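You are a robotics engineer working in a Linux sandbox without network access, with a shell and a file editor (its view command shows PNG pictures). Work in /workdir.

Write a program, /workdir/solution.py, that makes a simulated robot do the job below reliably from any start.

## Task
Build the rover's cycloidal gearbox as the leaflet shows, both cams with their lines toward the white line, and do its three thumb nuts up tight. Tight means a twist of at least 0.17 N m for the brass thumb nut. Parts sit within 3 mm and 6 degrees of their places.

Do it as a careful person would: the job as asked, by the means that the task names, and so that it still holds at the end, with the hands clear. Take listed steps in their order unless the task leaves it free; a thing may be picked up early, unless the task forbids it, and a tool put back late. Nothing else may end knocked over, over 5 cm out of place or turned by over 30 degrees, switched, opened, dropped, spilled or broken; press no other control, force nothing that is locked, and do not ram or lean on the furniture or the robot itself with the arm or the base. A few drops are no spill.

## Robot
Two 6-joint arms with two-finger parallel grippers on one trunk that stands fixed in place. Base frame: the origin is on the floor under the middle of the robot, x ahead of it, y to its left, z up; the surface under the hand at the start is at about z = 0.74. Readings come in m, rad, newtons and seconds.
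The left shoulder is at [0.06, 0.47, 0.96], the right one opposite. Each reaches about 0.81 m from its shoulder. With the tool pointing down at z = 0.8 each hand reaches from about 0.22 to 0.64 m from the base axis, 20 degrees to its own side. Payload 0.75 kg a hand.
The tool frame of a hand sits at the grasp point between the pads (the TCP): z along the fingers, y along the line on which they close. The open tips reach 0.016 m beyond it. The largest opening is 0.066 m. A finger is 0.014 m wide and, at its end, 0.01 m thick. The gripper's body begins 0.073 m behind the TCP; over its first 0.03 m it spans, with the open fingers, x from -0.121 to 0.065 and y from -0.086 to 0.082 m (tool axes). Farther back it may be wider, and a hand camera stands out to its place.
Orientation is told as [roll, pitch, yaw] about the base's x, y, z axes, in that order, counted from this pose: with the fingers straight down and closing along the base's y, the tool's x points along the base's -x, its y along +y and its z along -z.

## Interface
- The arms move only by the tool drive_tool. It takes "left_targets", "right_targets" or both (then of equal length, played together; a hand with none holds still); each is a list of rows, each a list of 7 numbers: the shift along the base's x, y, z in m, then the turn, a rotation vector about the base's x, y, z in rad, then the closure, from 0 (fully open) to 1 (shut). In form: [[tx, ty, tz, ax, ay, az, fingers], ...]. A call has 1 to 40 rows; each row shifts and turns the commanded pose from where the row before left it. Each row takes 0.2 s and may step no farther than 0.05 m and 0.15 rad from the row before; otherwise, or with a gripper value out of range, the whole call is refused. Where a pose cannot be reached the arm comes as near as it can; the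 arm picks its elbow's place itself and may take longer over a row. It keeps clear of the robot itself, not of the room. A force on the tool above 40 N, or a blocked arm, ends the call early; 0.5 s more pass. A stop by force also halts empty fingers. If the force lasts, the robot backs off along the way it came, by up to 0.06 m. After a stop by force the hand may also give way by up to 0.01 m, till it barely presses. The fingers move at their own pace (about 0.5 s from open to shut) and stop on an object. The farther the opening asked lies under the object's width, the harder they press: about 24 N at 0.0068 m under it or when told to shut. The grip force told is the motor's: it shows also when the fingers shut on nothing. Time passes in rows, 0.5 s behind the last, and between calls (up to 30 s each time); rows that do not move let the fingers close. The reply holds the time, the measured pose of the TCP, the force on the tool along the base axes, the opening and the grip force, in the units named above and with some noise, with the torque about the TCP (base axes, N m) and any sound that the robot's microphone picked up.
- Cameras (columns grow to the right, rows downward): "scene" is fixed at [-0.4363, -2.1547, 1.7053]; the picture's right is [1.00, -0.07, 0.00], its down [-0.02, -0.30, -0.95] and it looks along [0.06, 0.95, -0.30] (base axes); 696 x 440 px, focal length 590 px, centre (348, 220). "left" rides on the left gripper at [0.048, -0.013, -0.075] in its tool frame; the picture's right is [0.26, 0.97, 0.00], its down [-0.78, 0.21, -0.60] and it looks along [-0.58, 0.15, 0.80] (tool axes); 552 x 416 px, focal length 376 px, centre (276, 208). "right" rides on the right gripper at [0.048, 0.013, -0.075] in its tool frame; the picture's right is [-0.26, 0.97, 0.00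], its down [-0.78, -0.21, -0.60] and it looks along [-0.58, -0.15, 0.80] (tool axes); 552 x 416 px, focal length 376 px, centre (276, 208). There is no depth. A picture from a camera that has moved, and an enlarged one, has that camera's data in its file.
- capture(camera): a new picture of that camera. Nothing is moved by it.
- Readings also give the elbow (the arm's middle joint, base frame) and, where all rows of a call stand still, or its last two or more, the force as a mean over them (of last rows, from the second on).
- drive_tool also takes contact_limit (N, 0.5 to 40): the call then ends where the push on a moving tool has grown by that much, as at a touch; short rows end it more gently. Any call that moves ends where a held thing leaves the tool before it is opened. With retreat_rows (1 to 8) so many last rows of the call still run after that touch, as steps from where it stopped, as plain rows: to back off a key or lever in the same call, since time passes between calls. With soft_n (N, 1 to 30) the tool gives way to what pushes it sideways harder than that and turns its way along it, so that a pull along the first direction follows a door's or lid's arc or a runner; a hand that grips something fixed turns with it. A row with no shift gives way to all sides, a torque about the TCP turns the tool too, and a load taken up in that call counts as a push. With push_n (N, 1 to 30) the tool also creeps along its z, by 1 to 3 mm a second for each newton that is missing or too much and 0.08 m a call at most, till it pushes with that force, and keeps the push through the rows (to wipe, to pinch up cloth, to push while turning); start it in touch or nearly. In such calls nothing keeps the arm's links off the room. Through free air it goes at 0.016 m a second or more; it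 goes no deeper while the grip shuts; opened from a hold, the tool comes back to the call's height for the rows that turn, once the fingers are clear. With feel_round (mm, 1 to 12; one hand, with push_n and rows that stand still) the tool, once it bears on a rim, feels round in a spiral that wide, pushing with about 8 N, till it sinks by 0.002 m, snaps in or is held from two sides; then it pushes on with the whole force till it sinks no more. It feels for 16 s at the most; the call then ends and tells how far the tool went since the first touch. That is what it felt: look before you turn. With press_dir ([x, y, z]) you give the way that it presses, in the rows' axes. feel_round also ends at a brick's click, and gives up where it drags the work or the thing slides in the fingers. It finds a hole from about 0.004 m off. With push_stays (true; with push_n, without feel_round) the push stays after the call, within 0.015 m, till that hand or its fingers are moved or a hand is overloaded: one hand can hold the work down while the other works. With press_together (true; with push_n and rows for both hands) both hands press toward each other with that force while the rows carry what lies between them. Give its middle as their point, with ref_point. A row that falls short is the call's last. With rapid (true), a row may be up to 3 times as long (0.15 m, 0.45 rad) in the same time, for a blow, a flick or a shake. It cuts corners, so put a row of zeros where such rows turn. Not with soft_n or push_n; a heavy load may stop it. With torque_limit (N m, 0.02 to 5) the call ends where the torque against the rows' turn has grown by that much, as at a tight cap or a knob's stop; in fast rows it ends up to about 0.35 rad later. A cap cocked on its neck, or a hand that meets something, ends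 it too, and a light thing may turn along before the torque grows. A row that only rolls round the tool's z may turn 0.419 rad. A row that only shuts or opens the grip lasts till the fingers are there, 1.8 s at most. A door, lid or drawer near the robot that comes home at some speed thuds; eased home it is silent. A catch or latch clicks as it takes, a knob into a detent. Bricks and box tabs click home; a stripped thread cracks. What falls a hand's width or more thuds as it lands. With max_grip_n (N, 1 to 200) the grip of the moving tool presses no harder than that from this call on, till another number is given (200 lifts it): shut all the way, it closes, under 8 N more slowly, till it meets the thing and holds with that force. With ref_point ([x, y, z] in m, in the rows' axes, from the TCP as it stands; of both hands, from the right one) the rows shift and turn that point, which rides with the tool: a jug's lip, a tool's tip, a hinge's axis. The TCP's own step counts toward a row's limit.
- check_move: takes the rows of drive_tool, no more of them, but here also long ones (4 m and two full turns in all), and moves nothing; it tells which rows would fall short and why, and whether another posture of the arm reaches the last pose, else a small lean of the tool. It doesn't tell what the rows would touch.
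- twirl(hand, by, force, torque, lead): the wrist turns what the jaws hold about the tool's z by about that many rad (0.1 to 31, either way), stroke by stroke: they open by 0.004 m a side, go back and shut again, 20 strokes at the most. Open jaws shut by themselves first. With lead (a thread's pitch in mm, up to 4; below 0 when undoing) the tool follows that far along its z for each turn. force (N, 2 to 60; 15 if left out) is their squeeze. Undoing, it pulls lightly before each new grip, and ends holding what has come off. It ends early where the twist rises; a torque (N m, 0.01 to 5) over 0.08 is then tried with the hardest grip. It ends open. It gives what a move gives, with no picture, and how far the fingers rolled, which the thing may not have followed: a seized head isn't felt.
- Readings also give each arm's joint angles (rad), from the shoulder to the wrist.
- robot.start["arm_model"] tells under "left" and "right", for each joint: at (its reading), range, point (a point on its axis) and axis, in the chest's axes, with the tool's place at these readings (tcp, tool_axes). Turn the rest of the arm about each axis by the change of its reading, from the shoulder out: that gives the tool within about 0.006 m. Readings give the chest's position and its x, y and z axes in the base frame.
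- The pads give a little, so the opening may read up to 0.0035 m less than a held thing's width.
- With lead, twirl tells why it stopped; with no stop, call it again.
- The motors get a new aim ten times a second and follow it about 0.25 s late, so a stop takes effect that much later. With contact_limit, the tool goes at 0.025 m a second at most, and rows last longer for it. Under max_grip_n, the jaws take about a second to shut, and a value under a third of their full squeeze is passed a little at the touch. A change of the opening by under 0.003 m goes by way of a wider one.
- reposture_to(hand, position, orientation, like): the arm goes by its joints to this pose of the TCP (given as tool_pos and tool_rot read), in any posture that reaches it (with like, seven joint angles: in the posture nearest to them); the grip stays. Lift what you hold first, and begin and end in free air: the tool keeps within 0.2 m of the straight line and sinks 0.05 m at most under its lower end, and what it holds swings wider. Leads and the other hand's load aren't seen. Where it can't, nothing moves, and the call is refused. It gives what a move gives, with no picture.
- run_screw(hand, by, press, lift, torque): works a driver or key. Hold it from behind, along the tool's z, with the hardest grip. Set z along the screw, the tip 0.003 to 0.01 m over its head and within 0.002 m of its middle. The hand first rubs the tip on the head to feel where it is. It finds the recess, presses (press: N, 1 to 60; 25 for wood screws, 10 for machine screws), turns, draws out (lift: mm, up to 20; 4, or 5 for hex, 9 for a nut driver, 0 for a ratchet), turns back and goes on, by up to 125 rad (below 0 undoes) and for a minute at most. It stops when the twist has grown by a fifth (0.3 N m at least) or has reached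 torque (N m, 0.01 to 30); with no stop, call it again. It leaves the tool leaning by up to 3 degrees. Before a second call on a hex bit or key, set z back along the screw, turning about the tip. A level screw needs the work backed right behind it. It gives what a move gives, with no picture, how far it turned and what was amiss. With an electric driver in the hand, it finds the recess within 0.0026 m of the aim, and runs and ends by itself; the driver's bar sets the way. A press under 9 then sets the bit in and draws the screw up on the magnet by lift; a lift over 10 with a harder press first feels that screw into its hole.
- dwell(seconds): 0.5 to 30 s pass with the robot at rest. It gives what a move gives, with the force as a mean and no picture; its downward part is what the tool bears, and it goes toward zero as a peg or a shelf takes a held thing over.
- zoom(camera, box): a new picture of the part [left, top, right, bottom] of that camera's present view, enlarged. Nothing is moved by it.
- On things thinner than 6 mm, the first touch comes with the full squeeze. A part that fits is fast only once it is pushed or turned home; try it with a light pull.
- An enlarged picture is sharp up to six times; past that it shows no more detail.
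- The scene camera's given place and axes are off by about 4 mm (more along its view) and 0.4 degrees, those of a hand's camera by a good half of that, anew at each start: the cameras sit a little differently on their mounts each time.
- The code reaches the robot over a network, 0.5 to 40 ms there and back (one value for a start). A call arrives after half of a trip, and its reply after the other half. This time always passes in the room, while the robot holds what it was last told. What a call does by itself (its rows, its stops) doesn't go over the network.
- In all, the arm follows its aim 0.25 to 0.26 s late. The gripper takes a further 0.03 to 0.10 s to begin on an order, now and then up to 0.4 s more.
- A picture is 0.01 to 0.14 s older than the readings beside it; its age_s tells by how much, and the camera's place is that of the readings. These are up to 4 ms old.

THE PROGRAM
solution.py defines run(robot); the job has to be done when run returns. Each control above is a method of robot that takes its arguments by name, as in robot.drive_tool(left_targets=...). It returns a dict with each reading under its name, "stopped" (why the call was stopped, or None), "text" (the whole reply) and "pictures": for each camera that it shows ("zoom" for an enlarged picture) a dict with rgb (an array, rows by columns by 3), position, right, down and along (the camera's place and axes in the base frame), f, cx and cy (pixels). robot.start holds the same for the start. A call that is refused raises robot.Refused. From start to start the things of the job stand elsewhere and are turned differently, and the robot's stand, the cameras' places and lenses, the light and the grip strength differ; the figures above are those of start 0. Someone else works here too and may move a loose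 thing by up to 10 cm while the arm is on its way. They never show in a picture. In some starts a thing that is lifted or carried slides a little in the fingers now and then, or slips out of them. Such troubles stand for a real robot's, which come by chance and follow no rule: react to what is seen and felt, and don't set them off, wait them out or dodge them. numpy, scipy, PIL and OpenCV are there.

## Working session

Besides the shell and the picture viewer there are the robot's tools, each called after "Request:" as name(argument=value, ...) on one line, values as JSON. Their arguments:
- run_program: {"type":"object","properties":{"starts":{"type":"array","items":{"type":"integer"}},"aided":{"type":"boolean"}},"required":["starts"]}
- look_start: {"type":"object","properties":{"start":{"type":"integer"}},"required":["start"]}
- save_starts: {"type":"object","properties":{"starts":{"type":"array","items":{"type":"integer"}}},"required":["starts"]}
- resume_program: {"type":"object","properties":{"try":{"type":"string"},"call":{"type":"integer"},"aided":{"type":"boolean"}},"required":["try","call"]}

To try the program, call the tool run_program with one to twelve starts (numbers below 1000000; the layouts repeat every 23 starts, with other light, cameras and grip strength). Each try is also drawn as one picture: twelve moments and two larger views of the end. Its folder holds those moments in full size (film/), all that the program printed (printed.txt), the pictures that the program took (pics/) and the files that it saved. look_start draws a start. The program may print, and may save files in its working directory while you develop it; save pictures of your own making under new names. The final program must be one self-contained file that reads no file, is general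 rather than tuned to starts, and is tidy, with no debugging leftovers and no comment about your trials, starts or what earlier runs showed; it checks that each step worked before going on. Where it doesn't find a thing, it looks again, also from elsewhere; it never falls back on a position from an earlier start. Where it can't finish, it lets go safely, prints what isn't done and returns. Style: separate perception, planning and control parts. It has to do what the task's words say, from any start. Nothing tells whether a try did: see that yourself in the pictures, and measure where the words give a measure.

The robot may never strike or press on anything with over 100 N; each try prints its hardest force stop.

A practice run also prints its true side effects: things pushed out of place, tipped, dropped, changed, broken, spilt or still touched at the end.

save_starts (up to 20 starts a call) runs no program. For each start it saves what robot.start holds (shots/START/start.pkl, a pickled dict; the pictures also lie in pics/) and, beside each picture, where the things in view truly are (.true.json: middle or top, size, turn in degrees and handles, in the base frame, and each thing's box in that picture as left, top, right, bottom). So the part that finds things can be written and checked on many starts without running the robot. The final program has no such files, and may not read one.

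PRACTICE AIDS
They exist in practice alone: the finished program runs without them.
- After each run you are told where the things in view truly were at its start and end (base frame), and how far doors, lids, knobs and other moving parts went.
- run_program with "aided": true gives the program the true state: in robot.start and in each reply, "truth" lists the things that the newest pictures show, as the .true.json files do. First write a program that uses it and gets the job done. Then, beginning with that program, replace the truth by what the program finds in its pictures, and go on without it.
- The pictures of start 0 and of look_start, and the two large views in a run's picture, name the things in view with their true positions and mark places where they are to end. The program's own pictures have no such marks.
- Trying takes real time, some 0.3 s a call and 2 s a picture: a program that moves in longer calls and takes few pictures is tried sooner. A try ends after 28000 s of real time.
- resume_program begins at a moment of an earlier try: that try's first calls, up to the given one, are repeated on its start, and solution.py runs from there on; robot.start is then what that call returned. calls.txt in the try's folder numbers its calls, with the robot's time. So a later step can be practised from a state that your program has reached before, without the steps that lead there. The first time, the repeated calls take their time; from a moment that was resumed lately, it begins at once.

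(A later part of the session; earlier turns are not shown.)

```bash
cd /workdir; cat src/40_linkage.py src/42_room.py src/44_plan.py
```

```text
# ======================================================================================
# Planning: an arm's reach
# ======================================================================================

FINGERS_DOWN = np.diag([-1.0, 1.0, -1.0])
MOVING_JOINTS = [0, 1, 3, 4, 5, 6]
WAIST, SHOULDER, ELBOW, FOREARM, WRIST, ROLL = range(6)
MAX_OPENING = 66.0
MAX_STRETCH = 592.0


def hand_turn(heading, tilt, roll=0.0):
    """The tool's axes with its tip tilted toward a heading; without roll, the camera is on the low side."""
    return rot(UP * heading) @ rot([0, -tilt, 0]) @ rot(UP * roll) @ FINGERS_DOWN


class Linkage:
    """The arm's kinematics, from the model that the robot tells."""

    def __init__(self, model, chest):
        self.rest = np.array(model["at"])[MOVING_JOINTS]
        self.limits = np.array(model["range"])[MOVING_JOINTS]
        self.points = apply(chest, np.array(model["point"])[MOVING_JOINTS] * 1000)
        axes = np.array(model["axis"])[MOVING_JOINTS] @ chest[:3, :3].T
        self.axes = axes / length(axes)[:, None]
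        self.tool = chest @ pose_of(np.array(model["tcp"]) * 1000, rot(rotvec(np.array(model["tool_axes"], float).T)))
        self.shoulder = self.points[SHOULDER]
        self.hand_length = length(self.tool[:3, 3] - self.points[WRIST])

    def forward(self, joints):
        """The tool's pose and its Jacobian."""
        turn, shift, axes, points = np.eye(3), np.zeros(3), np.empty((6, 3)), np.empty((6, 3))
        for k in range(6):
            axes[k], points[k] = turn @ self.axes[k], turn @ self.points[k] + shift
            turn = turn @ rot(self.axes[k] * (joints[k] - self.rest[k]))
            shift = points[k] - turn @ self.points[k]
        pose = pose_of(shift, turn) @ self.tool
        return pose, np.vstack([np.cross(axes, pose[:3, 3] - points).T, axes.T])

    def solve(self, pose, joints):
        """The joint angles for a pose, found from the given ones on; None where there are none."""
        joints, scale = np.array(joints, float), np.array([1, 1, 1, 200, 200, 200.0])
        for _ in range(30):
            reached, jacobian = self.forward(joints)
            miss, jacobian = difference(pose, reached) * scale, jacobian * scale[:, None]
            if abs(miss).max() < 0.005:
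                return joints
            step = np.linalg.solve(jacobian.T @ jacobian + 0.5 * np.eye(6), jacobian.T @ miss)
            joints += step * min(1, 0.4 / abs(step).max())
        return None

    def posture(self, pose, stretch=MAX_STRETCH):
        """Joint angles for a pose with the elbow up, well clear of limits and singular postures; else None."""
        if not 200 < self.stretch(pose) < stretch:
            return None
        joints = np.array([self.rest[WAIST], 0.4, 1.4, 0, 1.2, 0])
        joints[WAIST] += np.sign(self.axes[WAIST, 2]) * wrap(self.bearing(self.wrist(pose)) - self.bearing(self.points[WRIST]))
        joints[ROLL] = np.sign(self.axes[ROLL] @ self.tool[:3, 2]) * yaw_of(inverse(self.forward(joints)[0]) @ pose)
        joints = self.solve(pose, joints)
        if joints is None:
            return None
        joints[ROLL] = wrap(joints[ROLL])
        within = (joints > self.limits[:, 0] + 0.17) & (joints < self.limits[:, 1] - 0.17)
        return joints if within.all() and joints[WRIST] > 0.35 and abs(joints[FOREARM]) < 1.2 else None

    def strain(self, poses):
        """How awkward each of many poses is for the arm; infinite where it cannot take the pose."""
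        wrist = self.wrist(poses) - self.shoulder
        stretch, flat = length(wrist), length(wrist[..., :2])
        upper, fore = length(self.points[ELBOW] - self.shoulder), length(self.points[WRIST] - self.points[ELBOW])
        pitch = np.arctan2(wrist[..., 2], flat) - np.arccos(np.clip((stretch ** 2 + fore ** 2 - upper ** 2) / (2 * stretch * fore), -1, 1))
        out = wrist * [1, 1, 0] / flat[..., None]
        forearm = out * np.cos(pitch)[..., None] + UP * np.sin(pitch)[..., None]
        hinge = np.cross(forearm, poses[..., :3, 2])
        bend = np.arctan2(length(hinge), dot(forearm, poses[..., :3, 2]))
        twist, roll = (np.arccos(np.clip(dot(hinge, axis) / length(hinge), -1, 1)) for axis in (np.cross(UP, out), poses[..., :3, 1]))
        possible = (stretch < MAX_STRETCH) & (stretch > 230) & (flat > 150) & (bend > 0.45) & (bend < 1.95) & (twist < 1.1) & (roll < 2.8)
        return np.where(possible, (np.maximum(stretch - 550, 0) / 60) ** 2 + 0.4 * twist ** 2 + 0.3 * (roll / 2.8) ** 4, np.inf)

    def wrist(self, pose):
        return pose[..., :3, 3] - self.hand_length * pose[..., :3, 2]

    def stretch(self, pose):
        return length(self.wrist(pose) - self.shoulder)

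    def bearing(self, point):
        return np.arctan2(point[1] - self.shoulder[1], point[0] - self.shoulder[0])

    def sag(self, joints):
        """How far gravity bends each joint from its command."""
        pose, jacobian = self.forward(joints)
        return -3.6e-5 * (jacobian[2] + np.cross(jacobian[3:].T, -110 * pose[:3, 2])[:, 2])


# ======================================================================================
# Planning: the room that the hand has
# ======================================================================================

DECK_X, DECK_Z = 179.0, 836.0


def outline_points(corners, step):
    return np.vstack([np.linspace(a, b, int(length(b - a) / step) + 1, endpoint=False) for a, b in zip(corners, np.roll(corners, -1, 0))])


def hand_points():
    """Points on the shut hand, how far each moves with the opening, and the margin that each needs."""
    groups = []
    for side, depth in itertools.product((-1, 1), (0, 2.5, 5, 7.5, 10, 13, 16, 19, 22, 26, 30, 35, 41, 48, 56, 65, 75)):
        groups.append((outline_points(finger_corners(0, side, depth)[[4, 5, 7, 6]], max(3, depth / 5)), side / 2, max(depth - 15, 0) / 15))
    for x0, x1, half, z in ((-20, 20, 86, -73), (-20, 20, 86, -105), (20, 65, 34, -73), (20, 65, 34, -105), (-121, -20, 28, -92), (-121, -20, 28, -135)):
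        groups.append((outline_points(np.c_[bar(x0, x1, half), np.full(4, z)], 12), 0, 8))
    for z in range(-125, -240, -25):
        groups.append((np.c_[ring(42, step=18), np.full(14, z)], 0, 10))
    return tuple(np.concatenate([np.broadcast_to(group[k], group[0].shape[:None if k == 0 else 1]) for group in groups]) for k in range(3))


HAND_POINTS, HAND_SPREAD, HAND_MARGINS = hand_points()


class Bench:
    """What is known to stand on the table."""

    def __init__(self):
        self.housing, self.parts = None, []

    def bodies(self, without=None):
        return [(HOUSING, self.housing)] + [(part.kind.shape, part.pose) for part in self.parts if part is not without]

    def loose(self, kind):
        return [part for part in self.parts if part.kind is kind and not part.placed]

    def room(self, tools, openings, without=None, reach=0.0):
        """For each tool pose, how near the hand comes to anything. The leaflet stands behind x = reach at least."""
        local = HAND_POINTS + np.multiply.outer(np.broadcast_to(openings, len(tools)), np.outer(HAND_SPREAD, [0, 1, 0]))
        points = local @ tools[:, :3, :3].transpose(0, 2, 1) + tools[:, None, :3, 3] - np.outer(HAND_MARGINS / 2, UP)
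        height = points[..., 2] - TABLE_Z
        gaps = np.minimum(3 * height, 0.88 * (max(self.housing[0, 3] + 178, reach) + 0.53 * height - points[..., 0]))
        gaps = np.minimum(gaps, np.maximum(points[..., 0] - DECK_X, points[..., 2] - DECK_Z))
        for shape, pose in [(STAND, self.housing), *self.bodies(without)]:
            near = points[..., 2] < pose[2, 3] + shape.top + 8
            near[near] = length(points[near][:, :2] - pose[:2, 3]) < shape.radius + 20
            gaps[near] = np.minimum(gaps[near], shape.room(apply(inverse(pose), points[near])))
        return (gaps - HAND_MARGINS).min(1)

    def free_spots(self, part):
        """Places on the table where the part could stand well clear of all else."""
        radius = part.kind.shape.radius
        spots = self.housing[:2, 3] + list(itertools.product(range(-165, 130, 30), range(-330, 331, 30)))
        x, y = (spots - self.housing[:2, 3]).T
        clear = (x > radius - 190) & (x < 150 - radius)
        clear &= STAND.room(apply(inverse(self.housing), np.c_[spots, np.full(len(spots), TABLE_Z)])) > radius + 22
        for other in self.parts:
            if other is not part:
                clear &= length(spots - other.pose[:2, 3]) > radius + other.kind.shape.radius + 22
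        return spots[clear]


# ======================================================================================
# Planning: which hand takes which part, and how
# ======================================================================================

CARRY_Z = PLATE_Z + 70.0
TILTS = np.array([-30, -20, -10, 0, 6, 12, 18, 24, 30, 36, 42, 48, 53]) * DEG


@dataclass(eq=False)
class Seat:
    """Where a part belongs in the housing's frame. Coming down, it meets what it fits on at the height mouth."""
    kind: Kind
    pose: np.ndarray
    mouth: float


def seat_at(kind, x, y, z, mouth, yaw=0.0):
    return Seat(kind, pose_of((x, y, z), yaw=yaw), mouth)


STEPS = [
    [seat_at(GOLD_CAM, ECCENTRIC, 0, 0, 15.8)],
    [seat_at(BEARING, ECCENTRIC, 0, 0, LAYER)],
    [seat_at(ORANGE_DISC, ECCENTRIC, 0, 0, LAYER)],
    [seat_at(RED_CAM, -ECCENTRIC, 0, LAYER, 15.8)],
    [seat_at(BEARING, -ECCENTRIC, 0, LAYER, 2 * LAYER)],
    [seat_at(BLUE_DISC, -ECCENTRIC, 0, LAYER, 2 * LAYER)],
    [seat_at(ROLLER, *PINS[k], 0, 21.0) for k in (0, 3, 5, 2, 4, 1, 6)],
    [seat_at(HUB, 0, 0, 1.1, 2 * LAYER)],
    [seat_at(COVER, 0, 0, SHOULDER_Z, STUD_TOP, 30 * DEG)],
    [seat_at(NUT, *stud, SHOULDER_Z + LAYER, STUD_TOP) for stud in STUDS],
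]


@dataclass(eq=False)
class Grip:
    """A way to hold a part. Grips of one family differ only by the part's symmetry."""
    pose: np.ndarray    # the tool's pose in the part's frame
    width: float
    opening: float      # how far the fingers open on their way down
    tip: float          # the height of the fingertips on the part
    family: int
    cost: float


def grips_of(kind, *holds):
    """Each hold gives width, opening, first heading, heading step, the pads' middle, tip height and cost."""
    grips, families = [], {}
    for number, (width, opening, first, step, middle, tip, cost) in enumerate(holds):
        for heading, tilt in itertools.product(range(first, first + 360, step), TILTS):
            turn = hand_turn(0, tilt)
            position = np.array([*middle, 0]) - turn @ [TIP_X, 0, TIP_Z - 3]
            position[2] = tip - (finger_corners(0, 1, 0) @ turn.T)[:, 2].min()
            family = families.setdefault((number, tilt, heading % round(kind.period / DEG) if kind.period else 0), len(families))
            grips.append(Grip(pose_of(yaw=heading * DEG) @ pose_of(position, turn), width, opening, tip, family, cost + (tilt / 0.5) ** 2))
    return grips


def disc_holds(valley):
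    lobes = [(64.2, MAX_OPENING, valley, 60, (along, 0), tip, 0.6 + 0.05 * along ** 2 + tip / 8) for along in (-3, 0, 3) for tip in (1.2, 3)]
    return lobes + [(56.0, 62, valley + 30, 60, (0, 0), tip, tip / 8) for tip in (1.2, 3)]


GRIPS = {kind: grips_of(kind, *holds) for kind, holds in {
    GOLD_CAM: [(17.2, 26, 0, 15, (0, 0), 1.2, 0)],
    RED_CAM: [(17.2, 26, 0, 15, (0, 0), 1.2, 0)],
    BEARING: [(25.1, 34, 0, 15, (0, 0), 1.2, 0)],
    ORANGE_DISC: disc_holds(0),
    BLUE_DISC: disc_holds(30),
    ROLLER: [(16.0, 25, 0, 15, (0, 0), 12.5, 0)],
    HUB: [(18.9, 29, 0, 60, (0, 0), 32, 0)],
    COVER: [(47.2, 51, first, 120, (4.5 * side, 0), 1.5, 0) for first, side in ((0, 1), (180, -1))]
    + [(13.1, 18, first, 120, (0, 40.6 * side), 1.2, 0.8) for first, side in ((90, 1), (270, -1))],
    NUT: [(24.4, 34, 0, 15, (0, 0), 6.0, 0)],
}.items()}


@dataclass(eq=False)
class Move:
    """One hand takes a part to a seat, where it lets go drop above it, or else to a place on the table."""
    cost: float
    arm: object
    part: Part
    grip: Grip
    goal: np.ndarray
    seat: Seat = None
    drop: float = 0.0


class Planner:
    def __init__(self, arms, bench):
        self.arms, self.bench = arms, bench

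    def strains(self, arm, kind, places):
        """For each of the part's places and each grip, the strain of standing there and of carrying the part above it."""
        tools = places[..., None, :, :] @ np.array([grip.pose for grip in GRIPS[kind]])
        raised = tools.copy()
        raised[..., 2, 3] += np.maximum(CARRY_Z - places[..., None, 2, 3], 0)
        return arm.linkage.strain(tools) + np.where(np.isfinite(arm.linkage.strain(raised)), 0, np.inf)

    def costs(self, arm, part, place, leaving):
        """For each grip, the cost of taking the part from a place or leaving it there."""
        grips = GRIPS[part.kind]
        costs = self.strains(arm, part.kind, place) + [grip.cost for grip in grips]
        chosen = np.flatnonzero(np.isfinite(costs))
        if len(chosen):
            tools = place @ np.array([grips[k].pose for k in chosen])
            openings = [min(grips[k].width + 2, MAX_OPENING) if leaving else grips[k].opening for k in chosen]
            room = self.bench.room(tools, openings, part, place[0, 3] + part.kind.shape.radius + 8)
            costs[chosen] += np.where(room > 0.3, (1.2 / np.maximum(room, 0.3)) ** 2, np.inf)
        return costs

    def seat_costs(self, arm, part, seat):
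        """For each grip, the cost of seating the part, and how far above its seat it is best let go."""
        drops = np.array([drop for drop in (0, 1.5, 3, 4.5) if seat.mouth - seat.pose[2, 3] - drop > 3])
        costs = np.array([self.costs(arm, part, shifted(self.bench.housing @ seat.pose, UP * drop), True) + 0.2 * drop for drop in drops])
        return costs.min(0), drops[costs.argmin(0)]

    def pair(self, arm, part, taking, leaving, place):
        """The best move from the costs of each grip at both ends, and the grip at its far end."""
        grips = GRIPS[part.kind]
        totals = taking + family_best(part.kind, leaving)
        first = totals.argmin()
        second = np.where([grip.family == grips[first].family for grip in grips], leaving, np.inf).argmin()
        return Move(totals[first], arm, part, grips[first], place @ grips[second].pose @ inverse(grips[first].pose)), second

    def direct(self, part, seat, seating):
        moves = []
        for arm in self.arms:
            move, second = self.pair(arm, part, self.costs(arm, part, part.pose, False), seating[arm][0], self.bench.housing @ seat.pose)
            move.seat, move.drop = seat, seating[arm][1][second]
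            moves.append(move)
        return min(moves, key=lambda move: move.cost)

    def staged(self, part, seating):
        """The best move to a free place on the table, its cost counting the move from there to the seat."""
        kind, spots = part.kind, self.bench.free_spots(part)
        yaws = np.arange(0, kind.period or 1, min(kind.period / 3, 30 * DEG) or 1)
        places = np.array([pose_of((*spot, TABLE_Z), yaw=yaw) for spot in spots for yaw in yaws])
        taking = {arm: self.costs(arm, part, part.pose, False) for arm in self.arms}
        strains = {arm: self.strains(arm, kind, places) + [grip.cost for grip in GRIPS[kind]] for arm in self.arms}
        hopes = sum(np.min([(strains[arm] + family_best(kind, end[arm])).min(1) for arm in self.arms], 0)
                    for end in (taking, {arm: seating[arm][0] for arm in self.arms}))
        moves = []
        for place in places[np.argsort(hopes + length(places[:, :2, 3] - part.pose[:2, 3]) / 2000)[:12]]:
            there = {arm: self.costs(arm, part, place, False) for arm in self.arms}
            onward = min((there[arm] + family_best(kind, seating[arm][0])).min() for arm in self.arms)
            for arm in self.arms:
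                move = self.pair(arm, part, taking[arm], there[arm], place)[0]
                move.cost = 0.4 * move.cost + onward + 1.5
                moves.append(move)
        return min(moves, key=lambda move: move.cost)

    def next_move(self, seat, may_stage=True):
        """The best move toward filling a seat."""
        parts = self.bench.loose(seat.kind)
        seating = {arm: self.seat_costs(arm, parts[0], seat) for arm in self.arms}
        best = min((self.direct(part, seat, seating) for part in parts), key=lambda move: move.cost)
        if best.cost > (3 if may_stage else 1e6):
            best = min(best, self.staged(best.part, seating), key=lambda move: move.cost)
        if not np.isfinite(best.cost):
            raise Trouble(f"there is no way to bring the {seat.kind.name} to its seat")
        return best


def view_pose(arm, point, distance, turn):
    """The tool's pose with these axes that has the point in the camera's view, above the fingertips."""
    sight = arm.mount[:3, :3] @ [0, -0.2, 0.98]
    return pose_of(point - turn @ (arm.mount[:3, 3] + sight * distance), turn)


def best_view(arm, bench, point, distance, steepness=2.0, shunned=()):
    """A handy pose from which to look at a point: steeply down, and from another side than the shunned cameras."""
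    bearing = arm.linkage.bearing(point)
    poses = np.array([view_pose(arm, point, distance * farther, hand_turn(bearing + heading, tilt, roll)) for farther, heading, tilt, roll in
                      itertools.product((1, 1.25, 1.6), (-0.6, 0, 0.6), np.arange(-0.6, 0.9, 0.15), (0, -0.9, 0.9, -1.8, 1.8, -2.6, 2.6))])
    sights = (poses @ arm.mount)[:, :3, 3] - point
    costs = arm.linkage.strain(poses) + steepness * np.arccos(sights[:, 2] / length(sights)) ** 2 + 2 * (length(sights) / distance - 1)
    costs += 0.08 * (3 - np.einsum("nij,ij->n", poses[:, :3, :3], arm.tool()[:3, :3]))
    for camera in shunned:
        costs += 3 * np.exp(-(length(sights + point - camera[:3, 3]) / (0.6 * distance)) ** 2)
    for k in np.argsort(costs)[:np.isfinite(costs).sum()]:
        if poses[k, 2, 3] > CARRY_Z + 15 and bench.room(poses[k:k + 1], MAX_OPENING)[0] > 10:
            return poses[k]
    raise Trouble(f"the {arm.side} arm finds no place to look from")


def family_best(kind, costs):
    """For each grip, the least cost in its family."""
    families = np.array([grip.family for grip in GRIPS[kind]])
    best = np.full(families.max() + 1, np.inf)
    np.minimum.at(best, families, costs)
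    return best[families]
```

```bash
cd /workdir; cat src/50_arm.py src/52_hand.py src/60_job.py
```

```text
# ======================================================================================
# Control: one arm
# ======================================================================================

FRICTION_BAND = np.array([5.0, 12.5, 10.0, 3.0, 3.5, 7.0]) / 1000
JOINT_STIFFNESS = np.array([43.0, 265, 227, 10, 37, 10]) * 1000


def closure_for(opening):
    return float(np.clip(1 - opening / MAX_OPENING, 0, 1))


class Arm:
    """Moves one soft arm. It keeps track of the command and makes up for sag and joint friction."""

    def __init__(self, robot, side):
        self.robot, self.side, start = robot, side, robot.start
        chest = pose_of(np.array(start["chest position"]) * 1000, rot(rotvec(np.array(start["chest axes"], float).T)))
        self.linkage = Linkage(start["arm_model"][side], chest)
        self.offsets, self.closure = np.zeros(6), 0.0
        self.band, self.droop = FRICTION_BAND.copy(), np.zeros(6)
        self.read(start)
        self.command = self.joints.copy()
        given = start["pictures"][side]
        camera = pose_of(np.array(given["position"]) * 1000, rot(rotvec(np.c_[given["right"], given["down"], given["along"]])))
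        self.given_mount = self.mount = inverse(self.tool()) @ camera

    def read(self, reply):
        roll, pitch, yaw = reply[f"{self.side}_tool_rot"]
        turn = rot([0, 0, yaw]) @ rot([0, pitch, 0]) @ rot([roll, 0, 0]) @ FINGERS_DOWN
        angles = np.array(reply[f"{self.side}_joint angles"])[MOVING_JOINTS]
        joints = self.linkage.solve(pose_of(np.array(reply[f"{self.side}_tool_pos"]) * 1000, turn), angles)
        self.joints = angles if joints is None else joints
        self.opening = reply[f"{self.side}_gripper_width"] * 1000
        self.reply = reply

    def tool(self):
        """Where the tool truly is, as far as calibration tells."""
        return self.linkage.forward(self.joints + self.offsets)[0]

    def look(self):
        """A view: a new picture and the camera's pose. It follows a move, which leaves fresh readings."""
        picture = Picture(self.robot.capture(camera=self.side)["pictures"][self.side])
        picture.mask_fingers(self.opening, self.mount, 3)
        return picture, self.tool() @ self.mount

    def reposture(self, pose):
        """Goes to a pose of the readings; afterwards the command is known exactly."""
        turn = pose[:3, :3] @ FINGERS_DOWN
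        angles = [np.arctan2(turn[2, 1], turn[2, 2]), -np.arcsin(turn[2, 0]), np.arctan2(turn[1, 0], turn[0, 0])]
        self.read(self.robot.reposture_to(hand=self.side, position=(pose[:3, 3] / 1000).tolist(), orientation=[float(a) for a in angles]))
        self.command = self.linkage.solve(pose, self.joints)

    def play(self, commands, **options):
        """Sends joint commands, one a row where the step allows it."""
        poses = [self.linkage.forward(joints)[0] for joints in [self.command, *commands]]
        rows = []
        for step in (difference(b, a) for a, b in zip(poses, poses[1:])):
            count = int(max(length(step[:3]) / 49, length(step[3:]) / 0.148)) + 1
            rows += [[*(step[:3] / 1000 / count).tolist(), *(step[3:] / count).tolist(), float(self.closure)]] * count
        for first in range(0, len(rows), 40):
            self.read(self.robot.drive_tool(**{f"{self.side}_targets": rows[first:first + 40]}, **options))
            if self.reply["stopped"]:
                self.command = self.joints.copy()
                raise Trouble(f"the {self.side} arm was stopped: {self.reply['stopped']}")
            if "out of reach" in self.reply["text"]:
                self.command = self.joints.copy()
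                raise Trouble(f"the {self.side} arm fell short of a pose")
        self.command = np.array(commands[-1])

    def neutral(self, joints):
        """The command under which the arm rests at these true joint angles."""
        return joints - self.offsets - self.linkage.sag(joints) - self.droop

    def follow(self, path, push=None):
        """Takes the true joint angles along a path. The command leads by the friction, and lets up at the end.

        With push, the tool then presses down with so many newtons. Without, the path is in free air and teaches the friction."""
        path = np.array([self.joints + self.offsets, *path])
        ways = np.clip(np.diff(path, axis=0) / 4e-4, -1, 1)
        neutral = np.array([self.neutral(joints) for joints in path])
        commands = [neutral[0] + ways[0] * self.band, *(neutral[1:] + ways * self.band)]
        if push:
            bend = -push * self.linkage.forward(path[-1])[1][2] / JOINT_STIFFNESS
            commands += [commands[-1] + bend * share for share in np.linspace(0, 1, 2 + int(push / 2))[1:]]
        self.play(commands + [commands[-1]] * 2 + [neutral[-1]])
        if push is None:
            miss = np.clip(self.joints + self.offsets - path[-1], -0.01, 0.01) * (abs(ways[-1]) == 1)
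            self.droop = np.clip(self.droop + 0.17 * miss, -0.012, 0.012)
            self.band = np.clip(self.band - 0.17 * miss * ways[-1], 0.5 * FRICTION_BAND, 2 * FRICTION_BAND)

    def line(self, pose, start, speed=40.0):
        """Joint angles, one set a row, along the straight line from the start angles to a pose."""
        here, path = self.linkage.forward(start)[0], [start]
        step = difference(pose, here)
        count = int(max(length(step[:3]) / speed, length(step[3:]) / 0.13)) + 1
        for share in np.arange(1, count + 1) / count:
            path.append(self.linkage.solve(nudged(here, step * share), path[-1]))
            if path[-1] is None:
                raise Trouble(f"the {self.side} arm cannot reach along a line")
        return path[1:]

    def arc(self, pose, start):
        """Joint angles along the way that the joints take by themselves to a pose, lifted where it would dip."""
        goal = self.linkage.posture(pose, MAX_STRETCH + 8)
        if goal is None:
            raise Trouble(f"the {self.side} arm cannot reach a pose")
        probes = [self.linkage.forward(start + (goal - start) * share)[0] for share in np.linspace(0, 1, 7)]
        steps = np.array([difference(b, a) for a, b in zip(probes, probes[1:])])
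        count = int(6 * max(length(steps[:, :3]).max() / 44, length(steps[:, 3:]).max() / 0.135)) + 1
        path = []
        for share in np.arange(1, count + 1) / count:
            joints = start + (goal - start) * share
            passing = self.linkage.forward(joints)[0]
            dip = (1 - share) * probes[0][2, 3] + share * pose[2, 3] - passing[2, 3]
            lifted = self.linkage.solve(shifted(passing, UP * dip), joints) if dip > 0.1 else None
            path.append(joints if lifted is None else lifted)
        return path

    def travel(self, pose, before=(), after=()):
        """Goes straight through the poses before, swings over to the pose, and goes straight through those after."""
        path = [self.joints + self.offsets]
        for stop in before:
            path += self.line(stop, path[-1])
        path += self.arc(pose, path[-1])
        for stop in after:
            path += self.line(stop, path[-1], 25)
        self.follow(path[1:-1] + [0.25 * path[-2] + 0.75 * path[-1], path[-1]])

    def slide(self, pose, speed=10.0, push=None):
        self.follow(self.line(pose, self.joints + self.offsets, speed), push)

    def inch(self, goals, point, push=None, leeway=1.2 * DEG):
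        """Takes a point of the tool through nearby goals. The waist and the elbow, whose friction is hard to
        foresee, stay still as long as the wrist can stand in for them without leaning the tool beyond the leeway."""
        start = self.joints + self.offsets
        for still in ((WAIST, ELBOW), (ELBOW,), (WAIST,), ()):
            free, path, lean = [k for k in range(6) if k not in still], [start], 0.0
            for goal in goals:
                joints = path[-1].copy()
                for _ in range(3):
                    tool, rates = self.linkage.forward(joints)
                    miss = np.r_[apply(goal, point) - apply(tool, point), difference(goal, tool)[3:]]
                    rates[:3] += np.cross(rates[3:].T, tool[:3, :3] @ point).T
                    weights = np.array([1, 1, 1, 3, 3, 30])
                    joints[free] += np.linalg.lstsq(rates[:, free] * weights[:, None], miss * weights, rcond=None)[0]
                path.append(joints)
                lean = max(lean, length(miss[3:]))
            if lean < leeway:
                break
        self.follow(path[1:], push)

    def set_opening(self, opening):
        """Moves the fingers, with the arm pushing on nothing."""
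        self.closure = closure_for(opening)
        self.play([self.neutral(self.joints + self.offsets)] * 2)


# ======================================================================================
# Control: one hand at work
# ======================================================================================

class Hand(Arm):
    """An arm that takes parts and sets them down. held is the pose of its part in the tool frame."""

    def __init__(self, robot, side, bench):
        super().__init__(robot, side)
        self.bench, self.part, self.held, self.grip = bench, None, None, None
        self.home = pose_of((290, np.sign(self.linkage.shoulder[1]) * 440, 1030), FINGERS_DOWN)
        self.parked = False

    def raised(self, pose):
        """The pose at the height where the hand and its part clear everything, drawn in if it is too far out."""
        lowest = pose[2, 3] - 17 if self.part is None else min(pose[2, 3] - 17, (pose @ self.held)[2, 3])
        pose = shifted(pose, UP * max(CARRY_Z - 5 - lowest, 0))
        return shifted(pose, -max(self.linkage.stretch(pose) - MAX_STRETCH, 0) * np.r_[polar(1, self.linkage.bearing(self.linkage.wrist(pose))), 0])

    def go(self, pose, opening=None):
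        """Goes up, over and down to a pose; the fingers take the opening once they are up."""
        here, up, over = self.tool(), self.raised(self.tool()), self.raised(pose)
        before = [up] if up[2, 3] > here[2, 3] + 1 else []
        if opening is not None and closure_for(opening) != self.closure:
            if before:
                self.slide(before.pop(), 30)
            self.closure = closure_for(opening)
        self.travel(over, before, [pose] if over[2, 3] > pose[2, 3] + 1 else [])
        self.parked = False

    def park(self):
        if not self.parked:
            self.go(self.home)
            self.parked = True

    def rise(self, height):
        self.slide(shifted(self.tool(), UP * height), 6)

    def approach(self, move):
        """Goes over the part and looks at it. Tells whether it stands where the move expects it."""
        part, goal = move.part, move.part.pose @ move.grip.pose
        above = shifted(goal, UP * (part.kind.shape.top - move.grip.tip + 13))
        back = above @ pose_of((8, 0, -14))
        choices = [(pose, opening) for pose in (back, above) for opening in (MAX_OPENING, 50, move.grip.opening) if opening >= move.grip.opening]
        rooms = self.bench.room(np.array([pose for pose, _ in choices]), [opening for _, opening in choices], part, goal[0, 3] + 30)
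        pose, opening = choices[np.minimum(rooms, 8).argmax()]
        self.go(pose, opening)
        return self.locate(part, 12)

    def locate(self, part, reach):
        """Looks for a loose part near its known place; tells whether it is there."""
        standing = pose_of((*part.pose[:2, 3], TABLE_Z), part.pose[:3, :3])
        fit = fit_on_table(part.kind, standing, self.look(), self.bench.bodies(part), reach, reach > 5, NEAR_TABLE)
        if fit.score < 0.55 or fit.count < 30:
            return False
        turn = wrap(yaw_of(fit.pose) - yaw_of(part.pose), part.kind.period) if part.kind.period else 0
        part.pose = pose_of(fit.pose[:3, 3], yaw=yaw_of(part.pose) + turn)
        return True

    def take(self, move):
        """Grips the part that the hand has approached."""
        part, grip, pads = move.part, move.grip, np.array([TIP_X, 0, TIP_Z])
        depth = min(part.kind.shape.top - grip.tip, 9)
        self.closure = closure_for(grip.opening)
        self.slide(shifted(part.pose @ grip.pose, UP * (part.kind.shape.top - grip.tip + 5)))
        for _ in range(6):
            if not self.locate(part, 3):
                raise Trouble(f"the {part.kind.name} is not where it was seen")
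            goal = part.pose @ grip.pose
            self.inch([shifted(goal, UP * height) for height in np.linspace(part.kind.shape.top - grip.tip + 3, 0, 4)], pads, 0)
            for _ in range(3):
                miss = apply(self.tool(), pads) - apply(goal, pads)
                if length(miss[:2]) < 1.8 and abs(miss[2]) < 1.3 or miss[2] > depth - 2:
                    break
                self.inch([shifted(goal, -0.6 * miss * UP)], pads, 0)
            if miss[2] < min(depth - 2, 3):
                break
            self.inch([shifted(goal, UP * (part.kind.shape.top - grip.tip + 5))], pads)
        else:
            raise Trouble(f"the fingers do not get down beside the {part.kind.name}")
        self.set_opening(0)
        if not grip.width - 5 < self.opening < grip.width + 2:
            self.set_opening(grip.opening)
            raise Trouble(f"the grip on the {part.kind.name} is not as wide as the part")
        self.part, self.grip, self.held = part, grip, inverse(self.tool()) @ part.pose
        self.held[1, 3] = inverse(grip.pose)[1, 3]
        self.check_held(self.look()[0])

    def check_held(self, picture):
        """Finds how the part sits in the fingers."""
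        if self.opening < self.grip.width - 6:
            raise Trouble(f"the {self.part.kind.name} has slipped out of the fingers")
        fit = fit_held(self.part.kind, self.held, (picture, self.mount))
        if fit.score < 0.45:
            raise Trouble(f"the {self.part.kind.name} is not to be seen in the fingers")
        self.held = fit.pose

    def let_go(self):
        self.part.pose = self.tool() @ self.held
        self.set_opening(min(self.grip.width + 2.5, MAX_OPENING))
        self.part = None

    def set_down(self, place):
        """Stands the held part on the table."""
        part = self.part
        self.go(shifted(place, UP * 12) @ inverse(self.held))
        self.check_held(self.look()[0])
        self.slide(place @ inverse(self.held), 3, 2)
        self.let_go()
        part.pose = pose_of((*part.pose[:2, 3], TABLE_Z), yaw=yaw_of(part.pose))
        self.rise(part.kind.shape.top - self.grip.tip + 6)

    def sight_housing(self, view):
        """The housing's pose as this view has it, which is truer for this posture than the calibrated one."""
        others = self.bench.bodies(self.part)[1:] + ([] if self.part is None else [(self.part.kind.shape, self.tool() @ self.held)])
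        fit = fit_shape(HOUSING, self.bench.housing, [view], spread(1.0, 1.0, 0.2 * DEG, 0.2 * DEG), others)
        return fit.pose if fit.score > 0.5 and fit.count > 80 else self.bench.housing

    def enter(self, seat, goal):
        """Brings the held part over its seat and into its mouth; goal is its seated pose in the housing's frame."""
        rim = seat.mouth - seat.pose[2, 3]
        self.go(shifted(self.bench.housing @ goal, UP * (rim + 7)) @ inverse(self.held))
        trim = np.zeros(3)
        for attempt in range(16):
            view = self.look()
            self.check_held(view[0])
            target = self.sight_housing(view) @ goal
            aim = shifted(target, np.r_[polar(0.25 * max(attempt - 2, 0) ** 0.7, 2.4 * attempt), 0])
            self.inch([shifted(aim, trim + UP * (rim + height)) @ inverse(self.held) for height in (3, 2, 0.5, -1, -3)], self.held[:3, 3], 3)
            miss = (self.tool() @ self.held)[:3, 3] - target[:3, 3]
            if rim - 3 < miss[2] < rim - 0.8 and length(miss[:2]) < 2:
                self.inch([shifted(self.tool(), -2 * UP)], self.held[:3, 3], 5)
                miss = (self.tool() @ self.held)[:3, 3] - target[:3, 3]
            if miss[2] < rim - 3 and length(miss[:2]) < 3:
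                return target
            trim[:2] -= 0.3 * np.clip(miss[:2] - aim[:2, 3] + target[:2, 3], -2, 2)
            self.inch([shifted(self.tool(), UP * (rim + height - miss[2])) for height in (2, 4)], self.held[:3, 3], 0)
        raise Trouble(f"the {seat.kind.name} does not go into its seat")

    def sink(self, target, drop):
        """Lowers the entered part until it may be let go, and no nearer to the target than drop."""
        for push in (0, 3, 6, 10):
            short = (self.tool() @ self.held)[2, 3] - target[2, 3]
            if short < (5.5 if self.part.kind.period != TURN else 1.5):
                return
            self.slide(shifted(self.tool(), UP * (drop - short)), 2.5, push)
        raise Trouble(f"the {self.part.kind.name} sticks on its way down")

    def inspect(self, part, seat):
        """The fit of a part at its seat, in the housing's frame."""
        view = self.look()
        housing = self.sight_housing(view)
        fit = fit_at_seat(part.kind, housing @ seat.pose, [view], self.bench.bodies(part))
        fit.pose = inverse(housing) @ fit.pose
        return fit


# ======================================================================================
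# Control: the job
# ======================================================================================

HOUSING_GUESS = np.array([450.0, -20.0, PLATE_Z])
CALIBRATION_LOOKS = ((330, 0, 0, 0), (300, 0, 0.25, 0.9), (300, 0, 0.25, -0.9), (240, 0, 0.3, 0), (400, 0.3, 0.45, 0),
                     (230, 0.5, 0.4, 1.6), (230, -0.5, 0.4, -1.6), (220, 0, 0.65, 2.6), (220, 0, 0.65, -2.6), (200, 0, 0.2, 0))


class Job:
    def __init__(self, robot):
        self.bench = Bench()
        self.hands = [Hand(robot, side, self.bench) for side in ("left", "right")]
        self.calibration, self.planner = Calibration(self.hands), Planner(self.hands, self.bench)

    def use(self, hand):
        for other in self.hands:
            if other is not hand:
                other.park()
        return hand

    def prepare(self):
        for hand in self.hands[::-1]:
            hand.reposture(hand.home)
            hand.parked = True
        views = []
        for hand in self.hands:
            self.calibrate(self.use(hand))
            views += self.survey(hand)
        self.bench.parts = merge_sightings([part for view in views for part in spot_parts(view, KINDS, self.bench.housing)], [])

    def calibrate(self, hand):
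        """Looks at the hand's own fingers, then at the housing from all round."""
        for opening in (20, MAX_OPENING):
            hand.set_opening(opening)
            fit = find_fingers(hand.look()[0], hand.opening, hand.mount)
            if fit.score > 0.7:
                self.calibration.add_fingers(hand, fit)
        seen = 0
        for distance, heading, tilt, roll in CALIBRATION_LOOKS:
            point = HOUSING_GUESS if self.bench.housing is None else self.bench.housing[:3, 3]
            poses = [view_pose(hand, point, distance * farther, hand_turn(hand.linkage.bearing(point) + heading, tilt + more, roll))
                     for farther in (1, 1.2, 1.4) for more in np.arange(0, 0.5, 0.05)]
            pose = next((pose for pose in poses if pose[2, 3] > PLATE_Z + 30 and np.isfinite(hand.linkage.strain(pose))), None)
            if pose is not None:
                hand.go(pose)
                view = hand.look()
                fit = seen and track_housing(view, self.bench.housing, seen < 4) or find_housing(view)
                if fit:
                    self.calibration.add_housing(hand, view[1], fit)
                    self.bench.housing, seen = self.calibration.housing, seen + 1
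        if seen < 5:
            raise Trouble(f"the {hand.side} camera does not find the housing")

    def survey(self, hand):
        """Views of the hand's half of the table."""
        side, views = np.sign(hand.linkage.shoulder[1]), []
        for row, y in enumerate((60, 230, 400)):
            for x in (-140, 0, 135)[::1 - 2 * (row % 2)]:
                point = np.r_[self.bench.housing[:2, 3] + (x, side * (y + 60 * (x == 0 and row == 0))), TABLE_Z]
                hand.go(best_view(hand, self.bench, point, 320, 1.0), MAX_OPENING)
                views.append(hand.look())
        return views

    def look_for(self, kind, near):
        """Looks round for a missing part, first near a place and then all over the table."""
        centre = self.bench.housing[:2, 3]
        grid = [centre + (x, y) for x in (-140, 0, 135) for y in (-400, -260, -120, 0, 120, 260, 400) if x or y]
        taken = []
        for xy in [near, near] + sorted(grid, key=lambda xy: length(xy - near)):
            hand = self.use(min(self.hands, key=lambda hand: length(hand.linkage.shoulder[:2] - xy)))
            hand.go(best_view(hand, self.bench, np.r_[xy, TABLE_Z], 300, 2.0, taken[-1:]), MAX_OPENING)
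            view = hand.look()
            taken.append(view[1])
            self.bench.parts = merge_sightings([part for part in spot_parts(view, [kind], self.bench.housing) if part.score > 0.7], self.bench.parts)
            if sum(part.kind is kind for part in self.bench.parts) == kind.count:
                return
        raise Trouble(f"a {kind.name} is nowhere to be seen")

    def fill(self, seat):
        may_stage = True
        for _ in range(6):
            move = self.planner.next_move(seat, may_stage)
            hand, part = self.use(move.arm), move.part
            if not hand.approach(move):
                self.bench.parts.remove(part)
                self.look_for(part.kind, part.pose[:2, 3])
                continue
            hand.take(move)
            if move.seat is None:
                hand.set_down(move.goal)
                may_stage = False
                continue
            hand.sink(hand.enter(seat, inverse(self.bench.housing) @ move.goal), move.drop)
            hand.let_go()
            part.pose, part.placed = self.bench.housing @ seat.pose, True
            hand.rise(part.kind.shape.top - move.grip.tip + 16)
            hand.inspect(part, seat)
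            return
```

```bash
cd /workdir; cat dev/harness.py dev/mk.py dev/nt.sh; ls dev runs
```

```text
import pickle,base64,traceback,time,zlib
np.set_printoptions(precision=2,suppress=True,linewidth=170)
LOG=[];CALLS=[0];LINES=[]
def note(*a):
    LINES.append('%d '%CALLS[0]+' '.join(('%.2f'%x if isinstance(x,float) else str(x)) for x in a))
class Proxy:
    Refused=Exception
    def __init__(s,r): s.r=r;s.start=r.start;s.Refused=r.Refused
    def __getattr__(s,n):
        f=getattr(s.r,n)
        def g(**k):
            o=f(**k);CALLS[0]+=1
            LOG.append(('call',CALLS[0],n,k,{a:b for a,b in o.items() if a!='pictures'}));return o
        return g
def traced(cls,name,after):
    f=getattr(cls,name) if cls else globals()[name]
    def g(*a,**k):
        o=f(*a,**k);after(o,*a,**k);return o
    setattr(cls,name,g) if cls else globals().__setitem__(name,g)
KN={k.name:k for k in KINDS}
def dump(job):
    return dict(calls=CALLS[0],start={k:(v if k!='pictures' else {c:{a:b for a,b in p.items() if a!='rgb'} for c,p in v.items()}) for k,v in job.hands[0].robot.start.items()},
        hands=[{k:v for k,v in vars(h).items() if k not in('robot','bench','linkage','part','grip','reply')} for h in job.hands],housing=job.bench.housing,
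        parts=[(p.kind.name,{k:v for k,v in vars(p).items() if k!='kind'}) for p in job.bench.parts])
def restore(robot,st):
    robot.start=st['start'];job=Job(robot);CALLS[0]=st['calls'];job.bench.housing=st['housing'];job.bench.parts=[Part(KN[n],**d) for n,d in st['parts']]
    for h,d in zip(job.hands,st['hands']): vars(h).update(d)
    return job
def _look(o,h): LOG.append(('look',CALLS[0],h.side,o[1].copy(),h.mount.copy(),h.opening,dict(f=o[0].f,cx=o[0].centre[0]+.5,cy=o[0].centre[1]+.5),h.part and h.part.kind.name,h.held,h.bench.housing,[(p.kind.name,p.pose.copy(),p.placed) for p in h.bench.parts]))
traced(Arm,'look',_look)
def _follow(o,h,path,*a,**k): LOG.append(('follow',CALLS[0],h.side,np.array(path),h.joints+h.offsets,h.part and h.part.kind.name))
traced(Arm,'follow',_follow)
def _move(m,*a,**k): note('MOVE',m.part.kind.name,m.arm.side,'tilt %d'%round(-np.arcsin(m.grip.pose[2,0])/DEG),'cost',float(m.cost),'w',m.grip.width,'drop',m.drop,'seat' if m.seat else 'stage',m.part.pose[:2,3].round())
traced(Planner,'next_move',_move)
def _held(f,kind,held,*a,**k): d=difference(f.pose,held);note(' held',f.score,f.count,d[:3],d[3:]/DEG)
traced(None,'fit_held',_held)
def _tab(f,kind,pose,view,others,reach,*a):
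    if a: d=difference(f.pose,pose);note(' locate',f.score,f.count,d[:3],'%.1f'%(d[5]/DEG))
traced(None,'fit_on_table',_tab)
def _inch(o,h,goals,point,*a,**k): note(' inch',apply(h.tool(),point)-apply(goals[-1],point),difference(h.tool(),goals[-1])[3:]/DEG)
traced(Arm,'inch',_inch)
traced(Hand,'sight_housing',lambda o,h,*a:note(' housing',difference(o,h.bench.housing)[:3],difference(o,h.bench.housing)[3:]/DEG))
traced(Hand,'sink',lambda o,h,t,d:note(' sink',(h.tool()@h.held)[:3,3]-t[:3,3]))
traced(Hand,'inspect',lambda f,h,p,s:note('INSPECT',p.kind.name,f.score,f.count,difference(f.pose,s.pose)[:3],difference(f.pose,s.pose)[3:]/DEG))
traced(Job,'look_for',lambda o,j,k,n:note('FOUND',k.name,n,j.bench.parts[-1].pose[:2,3]))
traced(Arm,'set_opening',lambda o,h,w:note(' opening',float(w),h.opening,h.reply[h.side+'_finger_force']))
def run(robot):
    robot=Proxy(robot);states={}
    try:
        if STATE: job=restore(robot,pickle.loads(zlib.decompress(base64.b64decode(STATE))))
        else: job=Job(robot);job.prepare();print(len(job.bench.parts),'parts',job.bench.housing[:2,3])
        states[CALLS[0]]=pickle.dumps(dump(job));note('STATE')
        for n,seat in enumerate(sum(STEPS,[])):
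            if FIRST<=n<LAST:
                job.fill(seat);states[CALLS[0]]=pickle.dumps(dump(job));note('STATE',n+1)
        job.use(None)
    except Exception: print(traceback.format_exc()[-330:])
    pickle.dump((LOG,states),open('log.pkl','wb'));open('notes.txt','w').write('\n'.join(LINES)+'\n')
"""mk.py FIRST LAST [run call] [extra.py]: builds a practice solution"""
import glob,sys,pickle,base64,zlib
a=sys.argv[1:];extra=''.join(open(x).read() for x in a if x.endswith('.py'));a=[x for x in a if not x.endswith('.py')]
src=''.join(open(f).read() for f in sorted(glob.glob('/workdir/src/*.py')))
st=base64.b64encode(zlib.compress(pickle.load(open(f'/workdir/runs/{a[2]}/log.pkl','rb'))[1][int(a[3])])) if len(a)>2 else None
src+=f'\nFIRST,LAST={a[0]},{a[1]}\nSTATE={st!r}\n'+open('/workdir/dev/harness.py').read()+extra
open('/workdir/solution.py','w').write(src);compile(src,'solution.py','exec')
#!/bin/bash
# nt.sh run from to : notes, compact
awk -v a=$2 -v b=$3 '$1>=a && $1<=b' /workdir/runs/$1/notes.txt | tr -s ' ' | sed 's/\[ /[/g;s/ \]/]/g' | awk '{ if ($2=="MOVE"||$2=="STATE"||$2=="held") printf "\n"; printf "%s; ", $0 }'; echo
dev:
an1.py
an10.py
an11.py
an12.py
an13.py
an14.py
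an2.py
an3.py
an4.py
an5.py
an6.py
an7.py
an8.py
an9.py
base.py
base2.py
build.py
det0.py
dims.py
dims2.py
fake.py
fing.py
fr.py
fr2.py
fr3.py
h008.pkl
h008b.pkl
harness.py
kin0.py
lay0.pkl
lay10.pkl
lay11.pkl
lay2.pkl
lay3.pkl
lay5.pkl
lay6.pkl
lay7.pkl
lay8.pkl
lay9.pkl
layouts.py
lib.py
mk.py
mont.py
nt.sh
plot.py
sv.py
t1.py
t10.py
t11.py
t2.py
t3.py
t4.py
t5.py
t6.py
t7.py
t8.py
t9.py
x1.py
x2.py
x3.py
x4.py
x5.py
x6.py
x7.py

runs:
002_start1
003_start0
004_start0
005_start0
006_start0
006_start1
006_start4
007_start4
008_start0
008_start1
008_start4
009_start0
009_start1
009_start4
010_start0
010_start1
010_start4
011_start0
011_start1
011_start4
012_start0
012_start1
012_start10
012_start2
012_start3
012_start5
012_start6
012_start7
012_start8
012_start9
013_start1
014_start0
014_start10
014_start11
014_start2
014_start3
014_start5
014_start6
014_start7
014_start8
014_start9
015_start6
016_start0
016_start6
016_start9
017_start6
018_start6
019_start0
019_start6
019_start9
```

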